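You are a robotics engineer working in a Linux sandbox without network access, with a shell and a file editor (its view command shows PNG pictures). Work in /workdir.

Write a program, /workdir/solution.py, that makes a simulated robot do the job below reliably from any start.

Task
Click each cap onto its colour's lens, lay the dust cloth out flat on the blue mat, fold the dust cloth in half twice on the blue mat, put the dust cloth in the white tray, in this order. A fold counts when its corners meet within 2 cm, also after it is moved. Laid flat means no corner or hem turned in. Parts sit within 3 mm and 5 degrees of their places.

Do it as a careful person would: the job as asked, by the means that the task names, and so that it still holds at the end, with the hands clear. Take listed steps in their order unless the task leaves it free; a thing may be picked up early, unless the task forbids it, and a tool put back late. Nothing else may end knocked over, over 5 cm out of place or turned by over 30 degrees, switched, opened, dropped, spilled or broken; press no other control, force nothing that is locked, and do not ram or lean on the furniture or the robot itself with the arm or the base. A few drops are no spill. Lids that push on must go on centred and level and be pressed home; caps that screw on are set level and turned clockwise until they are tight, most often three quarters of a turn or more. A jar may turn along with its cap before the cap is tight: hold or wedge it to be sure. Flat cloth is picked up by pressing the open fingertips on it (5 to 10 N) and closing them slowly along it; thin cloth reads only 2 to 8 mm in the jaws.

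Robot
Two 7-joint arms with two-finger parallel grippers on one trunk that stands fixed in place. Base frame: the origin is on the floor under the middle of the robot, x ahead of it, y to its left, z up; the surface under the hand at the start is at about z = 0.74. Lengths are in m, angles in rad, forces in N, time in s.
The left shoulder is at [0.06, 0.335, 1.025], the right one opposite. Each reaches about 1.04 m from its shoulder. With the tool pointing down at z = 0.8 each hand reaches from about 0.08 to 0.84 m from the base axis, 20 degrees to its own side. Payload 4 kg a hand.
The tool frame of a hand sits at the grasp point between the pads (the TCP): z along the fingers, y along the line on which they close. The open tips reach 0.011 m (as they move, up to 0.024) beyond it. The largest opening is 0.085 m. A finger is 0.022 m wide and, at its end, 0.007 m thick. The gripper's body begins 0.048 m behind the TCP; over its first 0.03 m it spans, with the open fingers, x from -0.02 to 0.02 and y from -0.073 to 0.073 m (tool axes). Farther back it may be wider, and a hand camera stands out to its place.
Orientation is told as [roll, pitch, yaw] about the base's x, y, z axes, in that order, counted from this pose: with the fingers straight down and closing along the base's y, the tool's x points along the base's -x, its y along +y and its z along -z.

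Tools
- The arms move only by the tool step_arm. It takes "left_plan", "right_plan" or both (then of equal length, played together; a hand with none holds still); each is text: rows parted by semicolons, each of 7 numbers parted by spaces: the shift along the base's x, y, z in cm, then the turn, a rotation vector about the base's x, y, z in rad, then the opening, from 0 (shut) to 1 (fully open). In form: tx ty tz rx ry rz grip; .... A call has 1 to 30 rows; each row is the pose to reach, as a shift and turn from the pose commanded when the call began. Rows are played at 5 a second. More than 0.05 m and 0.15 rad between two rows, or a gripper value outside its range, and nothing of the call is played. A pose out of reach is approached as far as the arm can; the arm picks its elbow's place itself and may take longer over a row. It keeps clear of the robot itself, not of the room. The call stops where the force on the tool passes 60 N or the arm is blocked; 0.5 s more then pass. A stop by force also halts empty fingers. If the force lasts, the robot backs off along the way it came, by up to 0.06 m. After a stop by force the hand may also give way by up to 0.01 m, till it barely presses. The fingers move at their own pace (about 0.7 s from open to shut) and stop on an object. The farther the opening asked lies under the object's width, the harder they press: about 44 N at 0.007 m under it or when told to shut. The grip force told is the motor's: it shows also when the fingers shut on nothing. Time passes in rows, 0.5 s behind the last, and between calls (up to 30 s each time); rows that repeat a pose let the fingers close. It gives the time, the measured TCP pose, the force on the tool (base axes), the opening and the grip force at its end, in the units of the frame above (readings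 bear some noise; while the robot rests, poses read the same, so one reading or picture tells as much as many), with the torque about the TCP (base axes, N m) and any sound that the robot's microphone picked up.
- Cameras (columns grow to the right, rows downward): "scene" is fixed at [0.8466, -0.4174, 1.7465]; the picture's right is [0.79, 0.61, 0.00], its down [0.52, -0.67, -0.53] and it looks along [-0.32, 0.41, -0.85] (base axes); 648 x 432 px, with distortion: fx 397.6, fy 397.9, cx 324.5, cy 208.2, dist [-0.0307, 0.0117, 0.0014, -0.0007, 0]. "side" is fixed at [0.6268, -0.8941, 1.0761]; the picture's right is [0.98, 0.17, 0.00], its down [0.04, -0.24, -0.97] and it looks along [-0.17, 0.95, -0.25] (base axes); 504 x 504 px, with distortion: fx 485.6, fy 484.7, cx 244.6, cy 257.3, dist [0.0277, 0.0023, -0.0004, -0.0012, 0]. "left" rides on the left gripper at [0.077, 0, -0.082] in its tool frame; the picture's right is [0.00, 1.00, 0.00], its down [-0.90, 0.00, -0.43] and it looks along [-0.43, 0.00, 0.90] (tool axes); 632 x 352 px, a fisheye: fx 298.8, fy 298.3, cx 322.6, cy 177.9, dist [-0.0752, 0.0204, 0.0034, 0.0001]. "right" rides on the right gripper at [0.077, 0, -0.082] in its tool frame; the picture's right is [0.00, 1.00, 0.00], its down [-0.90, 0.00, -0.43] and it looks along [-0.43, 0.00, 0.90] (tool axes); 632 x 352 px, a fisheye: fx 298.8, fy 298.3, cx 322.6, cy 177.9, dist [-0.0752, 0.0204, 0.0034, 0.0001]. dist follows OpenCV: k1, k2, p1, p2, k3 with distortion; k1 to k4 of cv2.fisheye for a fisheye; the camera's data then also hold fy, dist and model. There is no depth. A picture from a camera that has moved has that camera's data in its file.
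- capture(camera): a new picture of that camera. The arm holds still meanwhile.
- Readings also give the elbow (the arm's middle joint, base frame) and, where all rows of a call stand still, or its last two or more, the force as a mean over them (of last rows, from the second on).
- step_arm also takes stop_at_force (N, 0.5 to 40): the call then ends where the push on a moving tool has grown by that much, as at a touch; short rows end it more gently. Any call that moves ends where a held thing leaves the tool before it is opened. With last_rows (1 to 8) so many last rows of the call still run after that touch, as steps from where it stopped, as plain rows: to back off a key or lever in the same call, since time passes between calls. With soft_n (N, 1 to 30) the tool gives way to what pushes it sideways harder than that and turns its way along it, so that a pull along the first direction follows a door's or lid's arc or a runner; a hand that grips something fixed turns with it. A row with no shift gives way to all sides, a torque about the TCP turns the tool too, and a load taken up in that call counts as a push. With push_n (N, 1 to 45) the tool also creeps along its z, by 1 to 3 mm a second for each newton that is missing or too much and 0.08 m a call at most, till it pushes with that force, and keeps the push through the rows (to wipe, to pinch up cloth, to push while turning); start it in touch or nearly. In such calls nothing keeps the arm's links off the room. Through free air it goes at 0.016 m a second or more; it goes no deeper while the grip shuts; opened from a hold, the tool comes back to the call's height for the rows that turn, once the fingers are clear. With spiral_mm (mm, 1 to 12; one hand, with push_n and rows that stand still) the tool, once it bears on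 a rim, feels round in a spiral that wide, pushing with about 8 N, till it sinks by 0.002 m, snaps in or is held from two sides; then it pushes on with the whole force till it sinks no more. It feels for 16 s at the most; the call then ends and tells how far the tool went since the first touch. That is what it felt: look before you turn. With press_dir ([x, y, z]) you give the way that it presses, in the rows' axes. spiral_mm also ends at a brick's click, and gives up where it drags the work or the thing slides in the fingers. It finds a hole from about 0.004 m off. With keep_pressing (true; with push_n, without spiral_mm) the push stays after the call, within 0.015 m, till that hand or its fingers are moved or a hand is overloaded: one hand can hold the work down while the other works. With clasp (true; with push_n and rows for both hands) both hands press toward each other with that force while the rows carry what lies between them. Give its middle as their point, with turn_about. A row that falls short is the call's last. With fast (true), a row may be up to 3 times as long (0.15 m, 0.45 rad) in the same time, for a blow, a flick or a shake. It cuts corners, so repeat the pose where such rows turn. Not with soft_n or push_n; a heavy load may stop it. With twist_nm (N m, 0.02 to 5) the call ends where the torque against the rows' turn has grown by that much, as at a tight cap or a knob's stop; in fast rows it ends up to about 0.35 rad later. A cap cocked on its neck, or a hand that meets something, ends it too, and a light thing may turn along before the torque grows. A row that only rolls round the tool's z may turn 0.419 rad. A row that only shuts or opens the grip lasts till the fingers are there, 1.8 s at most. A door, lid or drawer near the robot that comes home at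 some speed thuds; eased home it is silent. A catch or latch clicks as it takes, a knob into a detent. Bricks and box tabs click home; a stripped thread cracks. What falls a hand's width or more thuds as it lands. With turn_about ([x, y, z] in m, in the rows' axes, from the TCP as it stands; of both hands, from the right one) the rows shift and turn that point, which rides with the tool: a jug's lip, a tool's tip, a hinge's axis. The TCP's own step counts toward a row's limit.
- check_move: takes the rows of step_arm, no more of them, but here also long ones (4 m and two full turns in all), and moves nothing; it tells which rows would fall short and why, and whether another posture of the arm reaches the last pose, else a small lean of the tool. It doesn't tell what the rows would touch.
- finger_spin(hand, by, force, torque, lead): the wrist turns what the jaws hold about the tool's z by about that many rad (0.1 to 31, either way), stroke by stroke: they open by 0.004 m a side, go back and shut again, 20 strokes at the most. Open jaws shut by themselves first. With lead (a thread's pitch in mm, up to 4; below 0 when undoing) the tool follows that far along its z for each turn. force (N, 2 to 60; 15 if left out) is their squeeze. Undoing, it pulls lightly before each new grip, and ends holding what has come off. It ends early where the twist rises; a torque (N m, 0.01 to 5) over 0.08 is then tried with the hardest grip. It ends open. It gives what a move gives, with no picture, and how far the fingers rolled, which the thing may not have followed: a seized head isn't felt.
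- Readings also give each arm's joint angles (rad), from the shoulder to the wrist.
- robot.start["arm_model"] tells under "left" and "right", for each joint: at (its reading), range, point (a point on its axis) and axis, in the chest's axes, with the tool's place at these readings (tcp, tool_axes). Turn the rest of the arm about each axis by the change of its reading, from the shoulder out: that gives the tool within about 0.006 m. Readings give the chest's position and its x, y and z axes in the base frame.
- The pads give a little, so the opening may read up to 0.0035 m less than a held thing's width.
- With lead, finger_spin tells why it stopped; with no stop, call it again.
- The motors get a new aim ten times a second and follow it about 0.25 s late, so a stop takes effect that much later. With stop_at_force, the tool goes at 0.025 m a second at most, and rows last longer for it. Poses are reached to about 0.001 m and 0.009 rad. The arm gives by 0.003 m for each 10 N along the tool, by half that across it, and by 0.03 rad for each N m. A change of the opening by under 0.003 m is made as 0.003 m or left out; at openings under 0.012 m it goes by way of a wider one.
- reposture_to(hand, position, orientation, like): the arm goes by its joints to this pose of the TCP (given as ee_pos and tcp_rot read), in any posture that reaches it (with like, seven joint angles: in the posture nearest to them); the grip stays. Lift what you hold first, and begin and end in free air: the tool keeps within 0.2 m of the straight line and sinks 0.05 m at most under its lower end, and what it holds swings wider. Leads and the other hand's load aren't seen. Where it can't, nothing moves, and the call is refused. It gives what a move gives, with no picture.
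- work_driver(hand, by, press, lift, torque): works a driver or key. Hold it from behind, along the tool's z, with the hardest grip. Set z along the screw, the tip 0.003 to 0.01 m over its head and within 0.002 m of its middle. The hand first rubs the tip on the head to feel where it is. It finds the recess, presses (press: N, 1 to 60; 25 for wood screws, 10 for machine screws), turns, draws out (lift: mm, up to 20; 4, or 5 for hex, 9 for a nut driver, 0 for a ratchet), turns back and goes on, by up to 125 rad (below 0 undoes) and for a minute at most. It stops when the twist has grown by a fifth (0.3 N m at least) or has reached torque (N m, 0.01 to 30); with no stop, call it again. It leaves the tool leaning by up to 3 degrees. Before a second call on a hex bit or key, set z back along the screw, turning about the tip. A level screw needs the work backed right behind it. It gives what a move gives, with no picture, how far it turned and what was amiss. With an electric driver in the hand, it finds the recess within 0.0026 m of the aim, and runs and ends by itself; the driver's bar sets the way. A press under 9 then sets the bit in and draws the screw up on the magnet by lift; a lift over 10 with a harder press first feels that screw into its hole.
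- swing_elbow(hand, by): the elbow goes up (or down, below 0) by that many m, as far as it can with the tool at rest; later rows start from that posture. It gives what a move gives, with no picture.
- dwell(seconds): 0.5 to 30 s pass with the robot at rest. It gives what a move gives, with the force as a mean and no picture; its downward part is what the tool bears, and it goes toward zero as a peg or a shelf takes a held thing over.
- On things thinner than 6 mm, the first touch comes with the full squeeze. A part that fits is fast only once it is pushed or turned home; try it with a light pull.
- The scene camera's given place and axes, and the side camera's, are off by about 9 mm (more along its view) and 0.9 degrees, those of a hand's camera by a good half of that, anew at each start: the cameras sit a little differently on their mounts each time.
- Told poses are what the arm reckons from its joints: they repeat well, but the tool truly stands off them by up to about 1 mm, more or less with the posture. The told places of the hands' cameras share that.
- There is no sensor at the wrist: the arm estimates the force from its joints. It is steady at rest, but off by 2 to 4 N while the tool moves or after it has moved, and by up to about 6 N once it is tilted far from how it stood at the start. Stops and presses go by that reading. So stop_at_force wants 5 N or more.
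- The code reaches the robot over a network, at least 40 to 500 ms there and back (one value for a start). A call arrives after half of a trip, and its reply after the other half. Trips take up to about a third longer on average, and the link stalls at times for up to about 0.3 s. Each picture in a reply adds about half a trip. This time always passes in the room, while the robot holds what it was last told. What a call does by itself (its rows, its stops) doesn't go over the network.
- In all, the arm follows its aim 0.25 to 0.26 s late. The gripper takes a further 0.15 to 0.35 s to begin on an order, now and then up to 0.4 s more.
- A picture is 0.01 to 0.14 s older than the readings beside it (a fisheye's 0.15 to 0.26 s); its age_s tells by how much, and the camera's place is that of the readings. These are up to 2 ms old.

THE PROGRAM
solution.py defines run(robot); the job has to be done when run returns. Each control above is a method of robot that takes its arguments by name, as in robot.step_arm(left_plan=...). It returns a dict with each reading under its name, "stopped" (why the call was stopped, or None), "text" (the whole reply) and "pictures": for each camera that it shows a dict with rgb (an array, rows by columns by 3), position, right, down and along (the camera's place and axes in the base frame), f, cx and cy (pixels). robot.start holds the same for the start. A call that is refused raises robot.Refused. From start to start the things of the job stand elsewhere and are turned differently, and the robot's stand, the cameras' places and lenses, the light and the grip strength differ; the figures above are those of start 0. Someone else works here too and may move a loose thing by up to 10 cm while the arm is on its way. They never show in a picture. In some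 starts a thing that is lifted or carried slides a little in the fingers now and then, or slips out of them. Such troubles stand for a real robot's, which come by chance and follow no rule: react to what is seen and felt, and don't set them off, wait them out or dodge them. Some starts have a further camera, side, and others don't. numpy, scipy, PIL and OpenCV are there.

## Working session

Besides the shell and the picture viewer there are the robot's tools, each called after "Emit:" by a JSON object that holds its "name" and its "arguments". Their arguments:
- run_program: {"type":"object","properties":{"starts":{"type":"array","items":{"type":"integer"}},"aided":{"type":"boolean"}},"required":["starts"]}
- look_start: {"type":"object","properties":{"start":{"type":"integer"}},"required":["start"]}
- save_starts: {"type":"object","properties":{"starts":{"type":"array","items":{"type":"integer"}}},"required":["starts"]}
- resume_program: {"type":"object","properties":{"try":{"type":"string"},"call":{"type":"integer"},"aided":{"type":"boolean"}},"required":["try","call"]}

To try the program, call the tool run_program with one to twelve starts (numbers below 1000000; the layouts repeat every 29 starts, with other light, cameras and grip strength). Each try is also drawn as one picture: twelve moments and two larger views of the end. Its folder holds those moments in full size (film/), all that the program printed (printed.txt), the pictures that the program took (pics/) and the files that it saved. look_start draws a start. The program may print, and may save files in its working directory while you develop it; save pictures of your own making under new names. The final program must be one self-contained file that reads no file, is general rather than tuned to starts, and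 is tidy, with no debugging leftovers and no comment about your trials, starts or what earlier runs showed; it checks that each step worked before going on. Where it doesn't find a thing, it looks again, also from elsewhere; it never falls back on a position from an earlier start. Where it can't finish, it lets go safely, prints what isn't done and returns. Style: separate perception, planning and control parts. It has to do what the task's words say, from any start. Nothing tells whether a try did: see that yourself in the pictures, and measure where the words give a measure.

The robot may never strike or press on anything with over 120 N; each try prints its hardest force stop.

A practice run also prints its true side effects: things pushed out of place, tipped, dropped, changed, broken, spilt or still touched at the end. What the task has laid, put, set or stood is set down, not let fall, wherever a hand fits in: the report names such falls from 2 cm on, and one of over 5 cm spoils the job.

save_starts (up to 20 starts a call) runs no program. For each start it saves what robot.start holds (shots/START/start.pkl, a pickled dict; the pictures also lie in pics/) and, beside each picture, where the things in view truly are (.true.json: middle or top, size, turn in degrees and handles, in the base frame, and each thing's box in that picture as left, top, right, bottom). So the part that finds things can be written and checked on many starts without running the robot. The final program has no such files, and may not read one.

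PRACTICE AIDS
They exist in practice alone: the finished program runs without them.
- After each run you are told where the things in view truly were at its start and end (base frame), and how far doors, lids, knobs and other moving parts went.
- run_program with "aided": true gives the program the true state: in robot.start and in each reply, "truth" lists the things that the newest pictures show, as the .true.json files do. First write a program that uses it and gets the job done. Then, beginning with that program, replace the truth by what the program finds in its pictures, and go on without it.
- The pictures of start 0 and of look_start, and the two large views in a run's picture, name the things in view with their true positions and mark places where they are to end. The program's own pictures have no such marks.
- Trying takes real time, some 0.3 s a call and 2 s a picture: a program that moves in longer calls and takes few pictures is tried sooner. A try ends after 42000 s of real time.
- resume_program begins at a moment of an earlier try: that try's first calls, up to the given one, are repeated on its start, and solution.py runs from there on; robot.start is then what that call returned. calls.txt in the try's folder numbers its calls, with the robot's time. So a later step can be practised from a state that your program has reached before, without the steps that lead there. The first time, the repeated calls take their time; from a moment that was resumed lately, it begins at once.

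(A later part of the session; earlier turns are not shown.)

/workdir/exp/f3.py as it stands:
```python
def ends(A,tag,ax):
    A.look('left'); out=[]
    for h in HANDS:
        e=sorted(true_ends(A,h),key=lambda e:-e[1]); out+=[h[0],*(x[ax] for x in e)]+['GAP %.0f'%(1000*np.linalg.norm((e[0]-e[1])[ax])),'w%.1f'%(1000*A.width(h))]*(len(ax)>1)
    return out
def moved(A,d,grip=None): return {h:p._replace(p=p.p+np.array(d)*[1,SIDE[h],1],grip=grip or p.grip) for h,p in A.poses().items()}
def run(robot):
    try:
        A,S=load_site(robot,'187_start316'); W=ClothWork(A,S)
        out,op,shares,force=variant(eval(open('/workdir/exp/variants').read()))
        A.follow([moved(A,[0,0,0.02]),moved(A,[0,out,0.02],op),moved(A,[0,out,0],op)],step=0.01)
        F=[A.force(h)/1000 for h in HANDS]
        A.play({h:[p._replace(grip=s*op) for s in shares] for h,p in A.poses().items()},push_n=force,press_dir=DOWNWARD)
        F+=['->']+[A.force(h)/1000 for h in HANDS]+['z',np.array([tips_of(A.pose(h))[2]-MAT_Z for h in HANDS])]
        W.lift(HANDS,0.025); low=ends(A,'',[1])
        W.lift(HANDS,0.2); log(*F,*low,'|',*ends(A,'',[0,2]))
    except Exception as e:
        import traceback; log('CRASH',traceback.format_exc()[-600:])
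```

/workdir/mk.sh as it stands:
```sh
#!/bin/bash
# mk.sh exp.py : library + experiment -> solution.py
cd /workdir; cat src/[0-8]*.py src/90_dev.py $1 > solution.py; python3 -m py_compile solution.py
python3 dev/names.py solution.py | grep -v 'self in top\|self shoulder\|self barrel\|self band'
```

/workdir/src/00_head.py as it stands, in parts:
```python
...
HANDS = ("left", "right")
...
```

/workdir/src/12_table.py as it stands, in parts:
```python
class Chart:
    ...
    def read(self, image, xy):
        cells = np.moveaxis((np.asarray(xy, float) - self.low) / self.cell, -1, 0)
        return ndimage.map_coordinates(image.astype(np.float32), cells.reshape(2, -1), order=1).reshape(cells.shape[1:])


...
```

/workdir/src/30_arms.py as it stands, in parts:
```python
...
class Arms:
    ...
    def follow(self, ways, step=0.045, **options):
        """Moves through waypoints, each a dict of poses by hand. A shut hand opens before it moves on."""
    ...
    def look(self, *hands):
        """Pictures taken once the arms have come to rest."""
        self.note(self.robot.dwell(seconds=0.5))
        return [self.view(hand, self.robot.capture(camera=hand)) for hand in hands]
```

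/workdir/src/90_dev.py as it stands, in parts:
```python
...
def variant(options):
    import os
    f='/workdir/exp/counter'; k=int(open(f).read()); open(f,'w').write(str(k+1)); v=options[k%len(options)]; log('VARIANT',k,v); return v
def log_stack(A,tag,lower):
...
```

```bash
cd /workdir && cat src/24_clothplan.py
```

```text
# ---------------------------------------------------------------------------
# Planning: where to take hold of the cloth
# ---------------------------------------------------------------------------

CORNER_INSET = np.array([0.02, 0.013])
CORNER_OPENING = 0.45
MOST_DOUBT = 4.5
# A pinch on the lying cloth: the fingers close at xy, along the edge there.
Nip = namedtuple("Nip", "xy yaw tilt opening")


def overview_pose(hand, mat):
    return Pose(np.array([mat.x - 0.06, mat.y + SIDE[hand] * 0.16, TABLE_Z + 0.33]), tool(SIDE[hand] * np.pi / 2, -0.25), 1)


def aside_pose(hand, mat):
    return Pose(np.array([mat.x - 0.2, SIDE[hand] * 0.45, TABLE_Z + 0.28]), tool(SIDE[hand] * np.pi / 2), 1)


def looking_pose(xy, yaw, height):
    """The pose whose camera looks down on a place, clear of the fingers."""
    return Pose(point(xy + 0.054 * heading(yaw), TABLE_Z + height), tool(yaw, -0.25), 1)


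def tray_poses(mat):
    """For each hand, a pose from which its camera sees the table to the left of the mat."""
    beside = mat.middle + [-0.03, mat.width / 2 + 0.14]
    return {"left": looking_pose(beside, np.pi / 2, 0.3),
            "right": tips_at("right", beside - [0.06, 0.28], 0.27, tool(np.pi / 2, 0.15), 1)}


def nip_at(hand, xy, yaw, opening):
    """The pinch in reach, both fingertips level, that tilts and turns least from a yaw; None where there is none."""
    options = [(turned, tilt) for turned in (0, -0.17, 0.17, -0.35, 0.35) for tilt in np.arange(-0.75, 0.31, 0.025)]
    for turned, tilt in sorted(options, key=lambda option: 0.35 * abs(option[0]) + abs(option[1])):
        nip = Nip(xy, yaw + turned, tilt, opening)
        if wrist_distance(hand, *nip_pose(nip, 0.04)[:2]) <= WRIST_REACH + 0.005:
            return nip
    return None


def nip_pose(nip, height):
    """The pose with the fingers' lowest edges at a height over the pinch."""
    R = tool(nip.yaw, nip.tilt)
    past = FINGER_HALF_WIDTH * np.clip(nip.tilt / 0.3, -1, 1) * np.cos(nip.tilt) * heading(nip.yaw)
    edge = FINGER_HALF_WIDTH * abs(np.sin(nip.tilt))
    return Pose(point(nip.xy + past, MAT_Z + height + edge) - TIP_AHEAD * R[:, 2], R, nip.opening)


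def workable(mat, xy):
    """Whether a hand can come down on a place, clear of the table's edge, the lenses and what stands behind the mat."""
    ahead, left = xy - mat.middle
    return -mat.length / 2 < ahead < mat.length / 2 - 0.045 and left + mat.width / 2 > (0.06 if ahead > 0.04 else -0.02)


def corner_edges(hand, corner):
    """The azimuths of the edge that trails from a held corner, and of the one that leads to the other hand."""
    return (corner.ahead, corner.behind)[::SIDE[hand] * corner.way]


def corner_nip(hand, corner):
    """The pinch at a corner, and the turn that brings its trailing edge in line with the way on to the mat."""
    trailing = corner_edges(hand, corner)[0]
    xy = corner.xy + CORNER_INSET @ [heading(trailing), heading(trailing + SIDE[hand] * corner.way * np.pi / 2)]
    swing = wrap((np.pi if corner.way > 0 else 0) - trailing)

    def room(nip):
        first = winding(hand, nip_pose(nip, 0))
        last = winding(hand, Pose(np.array([0.6, SIDE[hand] * 0.13, 0.85]), tool(nip.yaw + swing), 0))
        return min(abs(wrap(first)), abs(wrap(last)), 0.5) - max(nip.tilt, 0) - 9 * (abs(last - first + swing) > np.pi) - 0.01 * first

    nips = [nip for way in (1, -1) if (nip := nip_at(hand, xy, trailing + way * np.pi / 2, CORNER_OPENING))]
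    if not nips:
        return None
    nip = max(nips, key=room)
    return nip._replace(tilt=min(nip.tilt, -0.3)) if hand == "left" else nip, swing


def can_hold(pair, mat):
    """Whether both hands reach their corners, the left one while the right one has its own."""
    if not all(corner_nip(hand, pair[hand]) for hand in HANDS):
        return False
    plan = SpreadPlan(pair, mat)
    return all(hand_gap(nip_pose(plan.nips["left"], height), plan.making_room("right")) > 0.004 for height in (0, 0.05, 0.14))


def short_edge(outline, mat):
    """The two corners, by hand, that most likely end one short edge of the cloth and can be held uncrossed, or None.

    Near ones are preferred, as an edge that has trailed over the table's edge lies clean.
    """
    corners = [corner for corner in outline.corners() if workable(mat, corner.xy)]
    pairs = []
    for left, right, way in product(corners, corners, (1, -1)):
        pair = {"left": left._replace(way=way), "right": right._replace(way=way)}
        span, across = np.linalg.norm(left.xy - right.xy), azimuth(left.xy - right.xy)
        twist = sum(abs(wrap(corner_edges(hand, pair[hand])[1] - across - np.pi * (hand == "left"))) for hand in HANDS)
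        crossed = max(0, abs(wrap(across - np.pi / 2)) - 1.6)
        stunted = max(0, 0.25 - span) * max(0, 0.6 - twist)
        doubt = left.flaw + right.flaw + twist + 5 * crossed + 40 * stunted + 0.3 * (way < 0) + left.xy[0] + right.xy[0]
        if 0.11 < span < CLOTH_SIZE[1] + 0.015 and doubt < MOST_DOUBT and can_hold(pair, mat):
            pairs.append((doubt, len(pairs), pair))
    DEBUG["pairs"] = ["%.2f%s" % (p[0], "f" * (p[2]["left"].way < 0)) for p in sorted(pairs)]  # DEV
    return min(pairs)[2] if pairs else None


# ---------------------------------------------------------------------------
# Planning: ways for the held cloth
# ---------------------------------------------------------------------------

SPAN_SLACK = 0.003
# The held edge's stops (ahead of the mat's front, height, lean) on its way from the robot (1) or toward it (-1).
SPREAD_STOPS = {
    1: [(0.03, 0.36, -0.2), (-0.045, 0.36, -0.25), (-0.045, 0.3, -0.3), (0.025, 0.28, -0.15),
        (0.265, 0.06, 0.25), (0.425, 0.035, 0.3), (0.415, 0.007, 0.3)],
    -1: [(0.2, 0.4, 0.2), (0.4, 0.42, 0.7), (0.41, 0.37, 0.7), (0.36, 0.31, 0.6),
         (0.17, 0.06, 0.1), (0.03, 0.035, -0.25), (0.045, 0.007, -0.25)]}


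class SpreadPlan:
    """Hangs the cloth by two corners and draws it on to the mat: over the table's edge, or from the far side."""

    def __init__(self, corners, mat):
        self.nips, self.swings = ({hand: corner_nip(hand, corners[hand])[k] for hand in HANDS} for k in (0, 1))
        self.origin = np.array([mat.x - mat.length / 2, np.clip(0, mat.y - 0.04, mat.y + 0.04)])
        self.across = azimuth(corners["left"].xy - corners["right"].xy)
        self.half_span = CLOTH_SIZE[1] / 2 - CORNER_INSET[1] - SPAN_SLACK
        self.way = corners["left"].way
        self.stops = SPREAD_STOPS[self.way]

    def making_room(self, hand):
        """Where the hand that has its corner waits, leaning away from the other corner."""
        nip = self.nips[hand]
        toward = self.across + (np.pi if hand == "left" else 0)
        return tips_at(hand, nip.xy, 0.03, leaned(tool(nip.yaw), toward, 0.45))

    def stretch(self, poses):
        """The hands drawn apart as they are, till a whole edge would be straight between them."""
        way = point(tips_of(poses["left"]) - tips_of(poses["right"]), 0)
        more = (self.half_span + SPAN_SLACK) * unit(way) - way / 2
        return [{hand: pose._replace(p=pose.p + SIDE[hand] * more) for hand, pose in poses.items()}]

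    def note_span(self, poses):
        self.half_span = np.linalg.norm((tips_of(poses["left"]) - tips_of(poses["right"]))[:2]) / 2 - SPAN_SLACK

    def both(self, ahead, height, lean, grip=0.0, share=1.0, slack=0.0):
        across = heading(np.pi / 2 + (1 - share) * wrap(self.across - np.pi / 2))
        return {hand: tips_at(hand, self.origin + [ahead, 0] + SIDE[hand] * (self.half_span - slack) * across, height,
                              leaned(tool(self.nips[hand].yaw + share * self.swings[hand]), 0, lean), grip)
                for hand in HANDS}

    def hang(self):
        return [self.both(0.13, 0.18, 0, share=0.6, slack=0.005), *(self.both(*stop) for stop in self.stops[:2])]

    def lay(self):
        """Ends with a small step back, so that the leading hem does not roll under."""
        return [self.both(*stop) for stop in self.stops[2:]]

    def release(self):
        """Leaves onward, so that a hem which stands up between the fingers falls outward."""
        ahead, _, lean = self.stops[-1]
        return [self.both(ahead + self.way * onward, height, lean, 0.3) for onward, height in ((0.025, 0.018), (0.03, 0.05))]


def loose_end(outline, mat, toward):
    """A hand, and its pinch on the part of the cloth that juts out farthest toward an azimuth."""
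    inner = outline.chart.xy[outline.depths > min(0.02, 0.7 * outline.depths.max())]
    for xy in inner[np.argsort(-inner @ heading(toward))][::50]:
        hand = "left" if xy[1] > mat.y else "right"
        if workable(mat, xy - 0.02) and workable(mat, xy) and (nip := nip_at(hand, xy, SIDE[hand] * np.pi / 2, CORNER_OPENING)):
            return hand, nip
    raise Trouble("no part of the cloth is in reach")


def trailing_way(hand, pose, mat):
    """Lets the cloth hang out from one hand, and trails it down across the mat."""
    R = tool(azimuth(-pose.R[:, 0]))
    stops = [(0.7 * (tips_of(pose)[:2] - mat.middle), 0.4), ([-0.17, -0.15 * SIDE[hand]], 0.46), ([0.1, 0.15 * SIDE[hand]], 0.015)]
    return [{hand: tips_at(hand, mat.middle + xy, height, R)} for xy, height in stops]


def unfolding(half, mat):
    """The right hand's pinch on the upper half, and the way that turns it over and draws the cloth in from the table's edge."""
    nip = nip_at("right", half.middle - 0.06 * half.axes[0], half.yaw - np.pi / 2, CORNER_OPENING)
    stops = [(half.middle + 0.02 * half.axes[0], 0.12), (half.middle + 0.15 * half.axes[0], 0.13),
             ([mat.x + 0.12, half.y + 0.04], 0.04), ([mat.x + 0.175, half.y + 0.03], 0.012)]
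    return nip, [{"right": tips_at("right", xy, height, tool(nip.yaw))} for xy, height in stops]


def stroke(hand, start, end):
    """The shut fingertips' places at the two ends of a slide."""
    nip = nip_at(hand, max(start, end, key=lambda xy: np.linalg.norm(xy - SHOULDER[hand][:2])), np.pi, 0)
    if nip is None:
        raise Trouble("a corner is out of reach")
    return [nip._replace(xy=xy, tilt=min(nip.tilt, -0.3)) for xy in (start, end)]


def drawing_strokes(outline, mat):
    """Strokes that draw the cloth by two corners to the mat's free end: it gets taut, and what is turned under rolls out."""
    sheet = outline.sheet(CLOTH_SIZE)
    end = 1 if sheet.x < mat.x else -1
    goal = np.array([mat.x + end * (mat.length / 2 - 0.012), np.clip(sheet.y, mat.y - 0.07, mat.y + 0.07)])
    strokes = {}
    for hand in HANDS:
        outward = np.array([end, SIDE[hand]])
        corner, inset = outline.border[np.argmax(outline.border @ (outward @ sheet.axes))], 0.013 * outward @ sheet.axes
        strokes[hand] = stroke(hand, corner - inset, goal + [0, SIDE[hand] * (CLOTH_SIZE[1] / 2 + 0.004)] - inset)
    return strokes


EDGE_INSET = 0.018
EDGE_OPENING = 0.5
FOLD_YAW = np.radians(20)
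OVERHANG = 0.033


class FirstFoldPlan:
    """Lifts the cloth by the middles of its long edges, so that it hangs in halves, and lays it down aslant.

    The two left corners end up just over the table's edge, where a finger can get under both.
    """

    def __init__(self, outline, corners, mat, table_edge):
        near_right, far_right, far_left, near_left = corners
        self.nips = {}
        for hand, near, far in (("left", near_left, far_left), ("right", near_right, far_right)):
            middle, yaw = (near + far) / 2, azimuth(far - near) + SIDE[hand] * np.pi / 2
            self.nips[hand] = nip_at(hand, middle + (outline.depth(middle) - EDGE_INSET) * heading(yaw), yaw, EDGE_OPENING)
        self.half_span = np.linalg.norm(self.nips["left"].xy - self.nips["right"].xy) / 2 - 0.001
        overhanging = np.array([table_edge - OVERHANG, min(0.15, mat.y + 0.17)])
        self.goal = Rectangle(*(overhanging + HALF_SIZE * [0.5, -0.5] @ Rectangle(0, 0, FOLD_YAW, 0, 0).axes), FOLD_YAW, *HALF_SIZE)

    def both(self, ahead, height, lean, grip=0.0):
        crease = self.goal.length / 2 - 0.0235 + ahead
        return {hand: tips_at(hand, self.goal.middle + np.array([crease, SIDE[hand] * self.half_span]) @ self.goal.axes, height,
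                              leaned(tool(FOLD_YAW + SIDE[hand] * np.pi / 2), FOLD_YAW, -lean), grip) for hand in HANDS}

    def hang(self):
        return [self.both(0, 0.2, 0.1), self.both(-0.27, 0.2, 0.25), self.both(-0.26, 0.14, 0.25)]

    def lay(self):
        return [self.both(-0.056, 0.04, 0.3), self.both(0, 0.01, 0.45)]

    def release(self):
        return [{"right": self.both(0.025, 0.05, 0.45, 0.3)["right"]}]


SCOOP_INSET = 0.016
SCOOP_LEAN = 1.35
SCOOP_OPENING = 0.72
SCOOP_LOSS = 0.0135
SCOOP_CLEARANCE = 0.008


class Scoop:
    """Takes the layers that hang over the table's edge at a place of their hem: one finger comes up from below."""

    def __init__(self, hand, hem, yaw, table_edge, lean=SCOOP_LEAN):
        self.hand, self.yaw, self.lean, self.along = hand, yaw, lean, heading(yaw)
        self.overhang = (table_edge - SCOOP_CLEARANCE - hem[0]) / self.along[0]
        self.spot = hem + self.overhang * self.along

    def axes(self, lean, roll=0.0):
        return turn(self.yaw * UP) @ leaned(tool(np.pi / 2 - roll), 0, lean)

    def lower_finger_at(self, back, z, R=None, grip=SCOOP_OPENING):
        R = self.axes(SCOOP_LEAN) if R is None else R
        upward = R[:, 1] * np.sign(R[2, 1])
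        tip = point(self.spot - back * self.along, z)
        return {self.hand: Pose(tip + upward * grip * FULL_OPENING / 2 - tip_ahead(grip) * R[:, 2], R, grip)}

    def approach(self):
        return [self.lower_finger_at(back, TABLE_Z + height) for back, height in ((0.04, 0.02), (0.035, -0.04), (0, -0.04))]

    def close(self):
        """Rises a little outward, as the drooping hem swings up."""
        return [self.lower_finger_at(0, TABLE_Z - 0.025), self.lower_finger_at(0.004, TABLE_Z - 0.005),
                *(self.lower_finger_at(0.003, TABLE_Z + 0.008, self.axes(self.lean), grip) for grip in (0.4, 0.25, 0.1, 0, 0, 0))]


# The upper end's way back over the lower half: how far ahead, height, roll and lean.
RETURN_ARC = np.array([[0.01, 0.037, 0.15, 0.8], [0.04, 0.068, 0.5, 0.9], [0.09, 0.102, 1.0, 1.0]])


class SecondFoldPlan:
    """Hangs the half in front of the table by its crease and two corners, draws its lower end on to the mat, and brings the upper one back."""

    def __init__(self, half, mat, table_edge):
        self.scoop = Scoop("right", half.corners[3] - SCOOP_INSET * half.axes[1], half.yaw, table_edge)
        near_edge = np.array([table_edge + 0.053, np.clip(0, mat.y - 0.04, mat.y + 0.04)])
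        self.lower = {hand: near_edge + [0, SIDE[hand] * HALF_SIZE[0] / 2] for hand in HANDS}
        self.holds = self.start = None

    def above_corners(self):
        return tips_at("right", self.scoop.spot + [0, -0.05], 0.2, self.scoop.axes(0.9), SCOOP_OPENING)

    def approach(self):
        return [self.scoop.lower_finger_at(0.03, TABLE_Z + 0.08, self.scoop.axes(1.1)), *self.scoop.approach()]

    def note_holds(self, places):
        """Where the hands hold the upper end: along it from its corners, and in from it."""
        way, inserted = places["left"] - places["right"], self.scoop.overhang - SCOOP_LOSS
        self.holds = {"right": np.array([inserted, -0.0045]), "left": np.array([inserted + np.linalg.norm(way) - 0.003, -0.0055])}
        yaw = azimuth(way)
        self.start = Rectangle(*(places["right"] - self.holds["right"] @ Rectangle(0, 0, yaw, 0, 0).axes), yaw, 0, 0)

    def note_corners(self, seen):
        """Moves the lower end to where its corners are seen."""
        moved = {hand: xy - self.lower[hand] for hand, xy in seen.items() if xy is not None}
        self.lower = {hand: xy + moved.get(hand, sum(moved.values())) for hand, xy in self.lower.items()}

    @property
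    def end(self):
        """The lower end, from its corners toward its crease."""
        return Rectangle(*self.lower["right"], azimuth(self.lower["left"] - self.lower["right"]), 0, 0)

    @property
    def goal(self):
        return Rectangle(*(self.end.middle + QUARTER_SIZE / [2, -2] @ self.end.axes), self.end.yaw, *QUARTER_SIZE)

    def both(self, ahead, height, roll, lean, share=1.0, grip=0.0):
        """The upper end some way ahead of the lower one, or a share of the way there from where it lay."""
        end = Rectangle(*np.average([self.start, self.end], 0, [1 - share, share]))
        poses = {}
        for hand in HANDS:
            part = 0.35 + 0.65 * share if hand == "left" else 1
            R = leaned(tool(end.yaw + np.pi / 2 + SIDE[hand] * part * roll), end.yaw, -SIDE[hand] * part * lean)
            tips = point(end.middle + self.holds[hand] @ end.axes + [ahead, 0], MAT_Z + height)
            poses[hand] = Pose(tips - TIP_AHEAD * R[:, 2], R, grip)
        return poses

    def hang(self):
        return [self.both(0.01, 0.045, 0.3, 1.3, 0), self.both(0.06, 0.125, 0.8, 0.92, 0.15), self.both(0.045, 0.225, 1.2, 0.85, 0.55),
                self.both(-0.02, 0.313, 1.57, 1.1, 0.9), self.both(-0.11, 0.313, 1.57, 1.1), self.both(-0.11, 0.253, 1.57, 1.1)]

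    def lay(self):
        return [self.both(-0.01, 0.248, 1.6, 1.1), self.both(0.08, 0.213, 1.7, 1.1), self.both(0.14, 0.153, 1.7, 1.1),
                self.both(0.14, 0.12, 1.5, 1.1)]

    def back(self, ahead):
        """On an arc round the cloth's middle, so that the lower half is not dragged."""
        return [self.both(ahead, *(np.interp(ahead, RETURN_ARC[:, 0], values) for values in RETURN_ARC.T[1:]))]

    def land(self):
        return [*self.back(0.01), self.both(0, 0.017, 0, 0.75)]

    def release(self, hand):
        pose = self.both(0, 0.067, 0, 0.75, grip=0.25)[hand]
        return [{hand: pose._replace(p=pose.p + point(SIDE[hand] * 0.015 * self.end.axes[0], 0))}]


SHIFT_OPENING = 0.7
STOW_YAW = -0.15
STOW_OVERHANG = 0.031
HOLD_INSET = 0.033
HOLD_LEAN = 0.85


def shifting(folded, goal, spot):
    """Both open fingertips of the left hand press on the layers at a spot, so that these turn and slide as one."""
    places = (Rectangle(*np.average([folded, goal], 0, [1 - share, share])) for share in (0, 0, *np.linspace(0, 1, 26), 1))
    return {"left": [tips_at("left", place.middle + spot @ place.axes, 0.002, tool(place.yaw + np.pi), SHIFT_OPENING)
                     for place in places]}


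class StowPlan:
    """The left hand slides the folded cloth over the table's edge, takes all four layers by their corners, and lays it in the tray."""

    def __init__(self, folded, mat, table_edge):
        self.folded = folded
        hem = np.array([table_edge - STOW_OVERHANG, np.clip(0, mat.y - 0.07, mat.y + 0.1)])
        middle = hem + (QUARTER_SIZE / [2, -2] + [0, HOLD_INSET]) @ Rectangle(0, 0, STOW_YAW, 0, 0).axes
        self.goal = Rectangle(*middle, STOW_YAW, *QUARTER_SIZE)
        self.scoop = Scoop("left", hem, STOW_YAW, table_edge, HOLD_LEAN)

    def to_edge(self):
        return shifting(self.folded, self.goal, np.array([-0.041, 0.025]))

    def approach(self):
        return [self.scoop.lower_finger_at(0.03, TABLE_Z + 0.1, self.scoop.axes(0.8)), *self.scoop.approach()]

    def hang(self):
        return [{"left": tips_at("left", self.scoop.spot + ahead * self.scoop.along, height, self.scoop.axes(lean))}
                for ahead, height, lean in ((0.01, 0.06, HOLD_LEAN), (0.06, 0.16, 0.7), (0.13, 0.27, 0.6))]

    @staticmethod
    def at(tray, ahead, height, grip=0.0):
        aside = np.interp(ahead, [-0.08, 0.085], [0.036, 0.008])
        return {"left": tips_at("left", tray.middle + [ahead, aside] @ tray.axes, height,
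                                leaned(tool(tray.yaw + np.pi / 2), tray.yaw, 0.6), grip, TRAY_FLOOR_Z)}

    def carry(self, tray):
        return [self.at(tray, 0, 0.27)]

    def lay(self, tray):
        return [self.at(tray, *stop) for stop in ((0.085, 0.25), (0.085, 0.18), (0.02, 0.12), (-0.055, 0.05), (-0.078, 0.014))]

    def release(self, tray):
        return [self.at(tray, -0.09, 0.065, 0.25)]
```

```bash
cd /workdir && python3 - <<'E'
import re
s=open('exp/f3.py').read()
s=s.replace("        A.follow([moved(A,[0,0,0.02]),moved(A,[0,out,0.02],op),moved(A,[0,out,0],op)],step=0.01)\n",
"        if out is None: A.look(*HANDS)\n        else: A.follow([moved(A,[0,0,0.02]),moved(A,[0,out,0.02],op),moved(A,[0,out,0],op)],step=0.01)\n")
open('exp/f3.py','w').write(s)
open('exp/variants','w').write("[(None,0.5,(1,1,0,0),9),(0,0.5,(1,1,0,0),9),(0,0.6,(1,1,0,0),9),(0,0.7,(1,1,0,0),9)]")
open('exp/counter','w').write('0')
E
./mk.sh exp/f3.py && sed -n 80,100p src/90_dev.py && cat src/30_arms.py
```

```text
(no output)
```

Emit:
{"name": "resume_program", "arguments": {"try": "189_start1026", "call": 201, "aided": true}}

```text
start 1026: the program ran to its end; ended at 382 s after 10 calls; force stops 0; side effects: lc cloth is still touched; picture: runs/194_start1026/film.png
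truly, at the start (base frame, m): purple lens cap middle [0.668, -0.382, 0.746], turned -58.0 degrees; red lens cap middle [0.583, -0.361, 0.746], turned -135.0 degrees; yellow lens cap middle [0.457, -0.303, 0.746], turned 86.0 degrees; green lens cap middle [0.515, -0.344, 0.746], turned 5.0 degrees; blue lens cap middle [0.478, -0.424, 0.746], turned -132.0 degrees; dust cloth middle [0.643, 0.032, 0.751], its own corners [[0.534, -0.18, 0.743], [0.676, -0.097, 0.743], [0.76, 0.236, 0.761], [0.631, 0.159, 0.743]], 38% lying open; blue mat top [0.675, 0.04, 0.742], turned -90.0 degrees; white tray top [0.603, 0.418, 0.744], turned -91.0 degrees; chamber cover middle [0.58, -0.52, 0.757], turned -90.0 degrees
truly, at the end (base frame, m): purple lens cap middle [0.503, -0.27, 0.776], turned -68.0 degrees; red lens cap middle [0.555, -0.27, 0.782], turned -150.0 degrees; yellow lens cap middle [0.611, -0.27, 0.79], turned 45.0 degrees; green lens cap middle [0.67, -0.27, 0.778], turned 12.0 degrees; blue lens cap middle [0.733, -0.27, 0.786], turned -95.0 degrees; dust cloth middle [0.656, 0.007, 0.875], its own corners [[0.658, -0.145, 0.785], [0.652, 0.149, 0.782], [0.648, 0.159, 0.782], [0.637, -0.133, 0.781]], 9% lying open; blue mat top [0.675, 0.04, 0.742], turned -90.0 degrees; white tray top [0.603, 0.418, 0.744], turned -91.0 degrees; white tray middle [0.603, 0.418, 0.755], turned -91.0 degrees; microscope leaflet middle [0.901, -0.44, 0.873], turned 90.0 degrees
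```

Emit:
{"name": "resume_program", "arguments": {"try": "189_start1026", "call": 201, "aided": true}}

```text
start 1026: the program ran to its end; ended at 382 s after 8 calls; force stops 0; side effects: lc cloth is still touched; picture: runs/195_start1026/film.png
truly, at the start (base frame, m): purple lens cap middle [0.668, -0.382, 0.746], turned -58.0 degrees; red lens cap middle [0.583, -0.361, 0.746], turned -135.0 degrees; yellow lens cap middle [0.457, -0.303, 0.746], turned 86.0 degrees; green lens cap middle [0.515, -0.344, 0.746], turned 5.0 degrees; blue lens cap middle [0.478, -0.424, 0.746], turned -132.0 degrees; dust cloth middle [0.643, 0.032, 0.751], its own corners [[0.534, -0.18, 0.743], [0.676, -0.097, 0.743], [0.76, 0.236, 0.761], [0.631, 0.159, 0.743]], 38% lying open; blue mat top [0.675, 0.04, 0.742], turned -90.0 degrees; white tray top [0.603, 0.418, 0.744], turned -91.0 degrees; chamber cover middle [0.58, -0.52, 0.757], turned -90.0 degrees
truly, at the end (base frame, m): purple lens cap middle [0.503, -0.27, 0.776], turned -68.0 degrees; red lens cap middle [0.555, -0.27, 0.782], turned -150.0 degrees; yellow lens cap middle [0.611, -0.27, 0.79], turned 45.0 degrees; green lens cap middle [0.67, -0.27, 0.778], turned 12.0 degrees; blue lens cap middle [0.733, -0.27, 0.786], turned -95.0 degrees; dust cloth middle [0.656, 0.008, 0.876], its own corners [[0.657, -0.144, 0.785], [0.655, 0.15, 0.785], [0.644, 0.159, 0.783], [0.636, -0.132, 0.781]], 9% lying open; blue mat top [0.675, 0.04, 0.742], turned -90.0 degrees; white tray top [0.603, 0.418, 0.744], turned -91.0 degrees; white tray middle [0.603, 0.418, 0.755], turned -91.0 degrees; microscope leaflet middle [0.901, -0.44, 0.873], turned 90.0 degrees
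```

Emit:
{"name": "resume_program", "arguments": {"try": "189_start1026", "call": 201, "aided": true}}

```text
start 1026: the program ran to its end; ended at 383 s after 8 calls; force stops 0; side effects: lc cloth is still touched; picture: runs/196_start1026/film.png
truly, at the start (base frame, m): purple lens cap middle [0.668, -0.382, 0.746], turned -58.0 degrees; red lens cap middle [0.583, -0.361, 0.746], turned -135.0 degrees; yellow lens cap middle [0.457, -0.303, 0.746], turned 86.0 degrees; green lens cap middle [0.515, -0.344, 0.746], turned 5.0 degrees; blue lens cap middle [0.478, -0.424, 0.746], turned -132.0 degrees; dust cloth middle [0.643, 0.032, 0.751], its own corners [[0.534, -0.18, 0.743], [0.676, -0.097, 0.743], [0.76, 0.236, 0.761], [0.631, 0.159, 0.743]], 38% lying open; blue mat top [0.675, 0.04, 0.742], turned -90.0 degrees; white tray top [0.603, 0.418, 0.744], turned -91.0 degrees; chamber cover middle [0.58, -0.52, 0.757], turned -90.0 degrees
truly, at the end (base frame, m): purple lens cap middle [0.503, -0.27, 0.776], turned -68.0 degrees; red lens cap middle [0.555, -0.27, 0.782], turned -150.0 degrees; yellow lens cap middle [0.611, -0.27, 0.79], turned 45.0 degrees; green lens cap middle [0.67, -0.27, 0.778], turned 12.0 degrees; blue lens cap middle [0.733, -0.27, 0.786], turned -95.0 degrees; dust cloth middle [0.657, 0.006, 0.873], its own corners [[0.66, -0.145, 0.784], [0.653, 0.148, 0.78], [0.647, 0.155, 0.776], [0.636, -0.136, 0.781]], 8% lying open; blue mat top [0.675, 0.04, 0.742], turned -90.0 degrees; white tray top [0.603, 0.418, 0.744], turned -91.0 degrees; white tray middle [0.603, 0.418, 0.755], turned -91.0 degrees; microscope leaflet middle [0.901, -0.44, 0.873], turned 90.0 degrees
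```

Emit:
{"name": "resume_program", "arguments": {"try": "189_start1026", "call": 201, "aided": true}}

```text
start 1026: the program ran to its end; ended at 383 s after 8 calls; force stops 0; side effects: lc cloth is still touched; picture: runs/197_start1026/film.png
truly, at the start (base frame, m): purple lens cap middle [0.668, -0.382, 0.746], turned -58.0 degrees; red lens cap middle [0.583, -0.361, 0.746], turned -135.0 degrees; yellow lens cap middle [0.457, -0.303, 0.746], turned 86.0 degrees; green lens cap middle [0.515, -0.344, 0.746], turned 5.0 degrees; blue lens cap middle [0.478, -0.424, 0.746], turned -132.0 degrees; dust cloth middle [0.643, 0.032, 0.751], its own corners [[0.534, -0.18, 0.743], [0.676, -0.097, 0.743], [0.76, 0.236, 0.761], [0.631, 0.159, 0.743]], 38% lying open; blue mat top [0.675, 0.04, 0.742], turned -90.0 degrees; white tray top [0.603, 0.418, 0.744], turned -91.0 degrees; chamber cover middle [0.58, -0.52, 0.757], turned -90.0 degrees
truly, at the end (base frame, m): purple lens cap middle [0.503, -0.27, 0.776], turned -68.0 degrees; red lens cap middle [0.555, -0.27, 0.782], turned -150.0 degrees; yellow lens cap middle [0.611, -0.27, 0.79], turned 45.0 degrees; green lens cap middle [0.67, -0.27, 0.778], turned 12.0 degrees; blue lens cap middle [0.733, -0.27, 0.786], turned -95.0 degrees; dust cloth middle [0.659, 0.004, 0.874], its own corners [[0.648, -0.157, 0.785], [0.656, 0.137, 0.772], [0.652, 0.165, 0.794], [0.636, -0.126, 0.78]], 9% lying open; blue mat top [0.675, 0.04, 0.742], turned -90.0 degrees; white tray top [0.603, 0.418, 0.744], turned -91.0 degrees; white tray middle [0.603, 0.418, 0.755], turned -91.0 degrees; microscope leaflet middle [0.901, -0.44, 0.873], turned 90.0 degrees
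```

```bash
cd /workdir && for d in runs/19[4-7]_*; do echo $d; cat $d/log.txt; done
```

```text
runs/194_start1026
VARIANT 0 (None 0.5000 (1 1 0 0) 9)
[1.3 2.2 -0.1] [-0.4 0.8 2.0] -> [3.0 0.1 8.4] [-0.8 0.3 9.1] z [1.8 2.3] l [169] [-175] r [173] [-179] | l [-17.0 177] [-7.1 177] GAP 10 w2.3 r [-23 178] [-10.0 182] GAP 14 w2.3
runs/195_start1026
VARIANT 1 (0 0.5000 (1 1 0 0) 9)
[1.7 0.7 -2.3] [-0.5 0.5 2.0] -> [1.7 1.3 8.8] [-1.8 0.0 9.3] z [1.5 2.4] l [174] [-175] r [174] [-177] | l [-17.7 178] [-7.9 177] GAP 10 w2.3 r [-21 179] [-10.5 183] GAP 12 w2.3
runs/196_start1026
VARIANT 2 (0 0.6000 (1 1 0 0) 9)
[1.8 0.9 -2.0] [-0.7 1.0 1.6] -> [2.3 1.3 9.1] [-1.4 0.8 8.4] z [1.4 2.3] l [180] [-177] r [173] [-176] | l [-13.2 183] [-6.3 179] GAP 8 w2.7 r [-23 178] [-12.4 181] GAP 11 w2.3
runs/197_start1026
VARIANT 3 (0 0.7000 (1 1 0 0) 9)
[2.6 1.0 -1.8] [-0.3 1.0 1.4] -> [1.0 -1.9 8.2] [0.6 1.8 8.5] z [1.5 2.4] l [161] [-171] r [173] [-176] | l [-23 168] [5.0 190] GAP 36 w2.3 r [-33 177] [-2.3 182] GAP 31 w2.7
```

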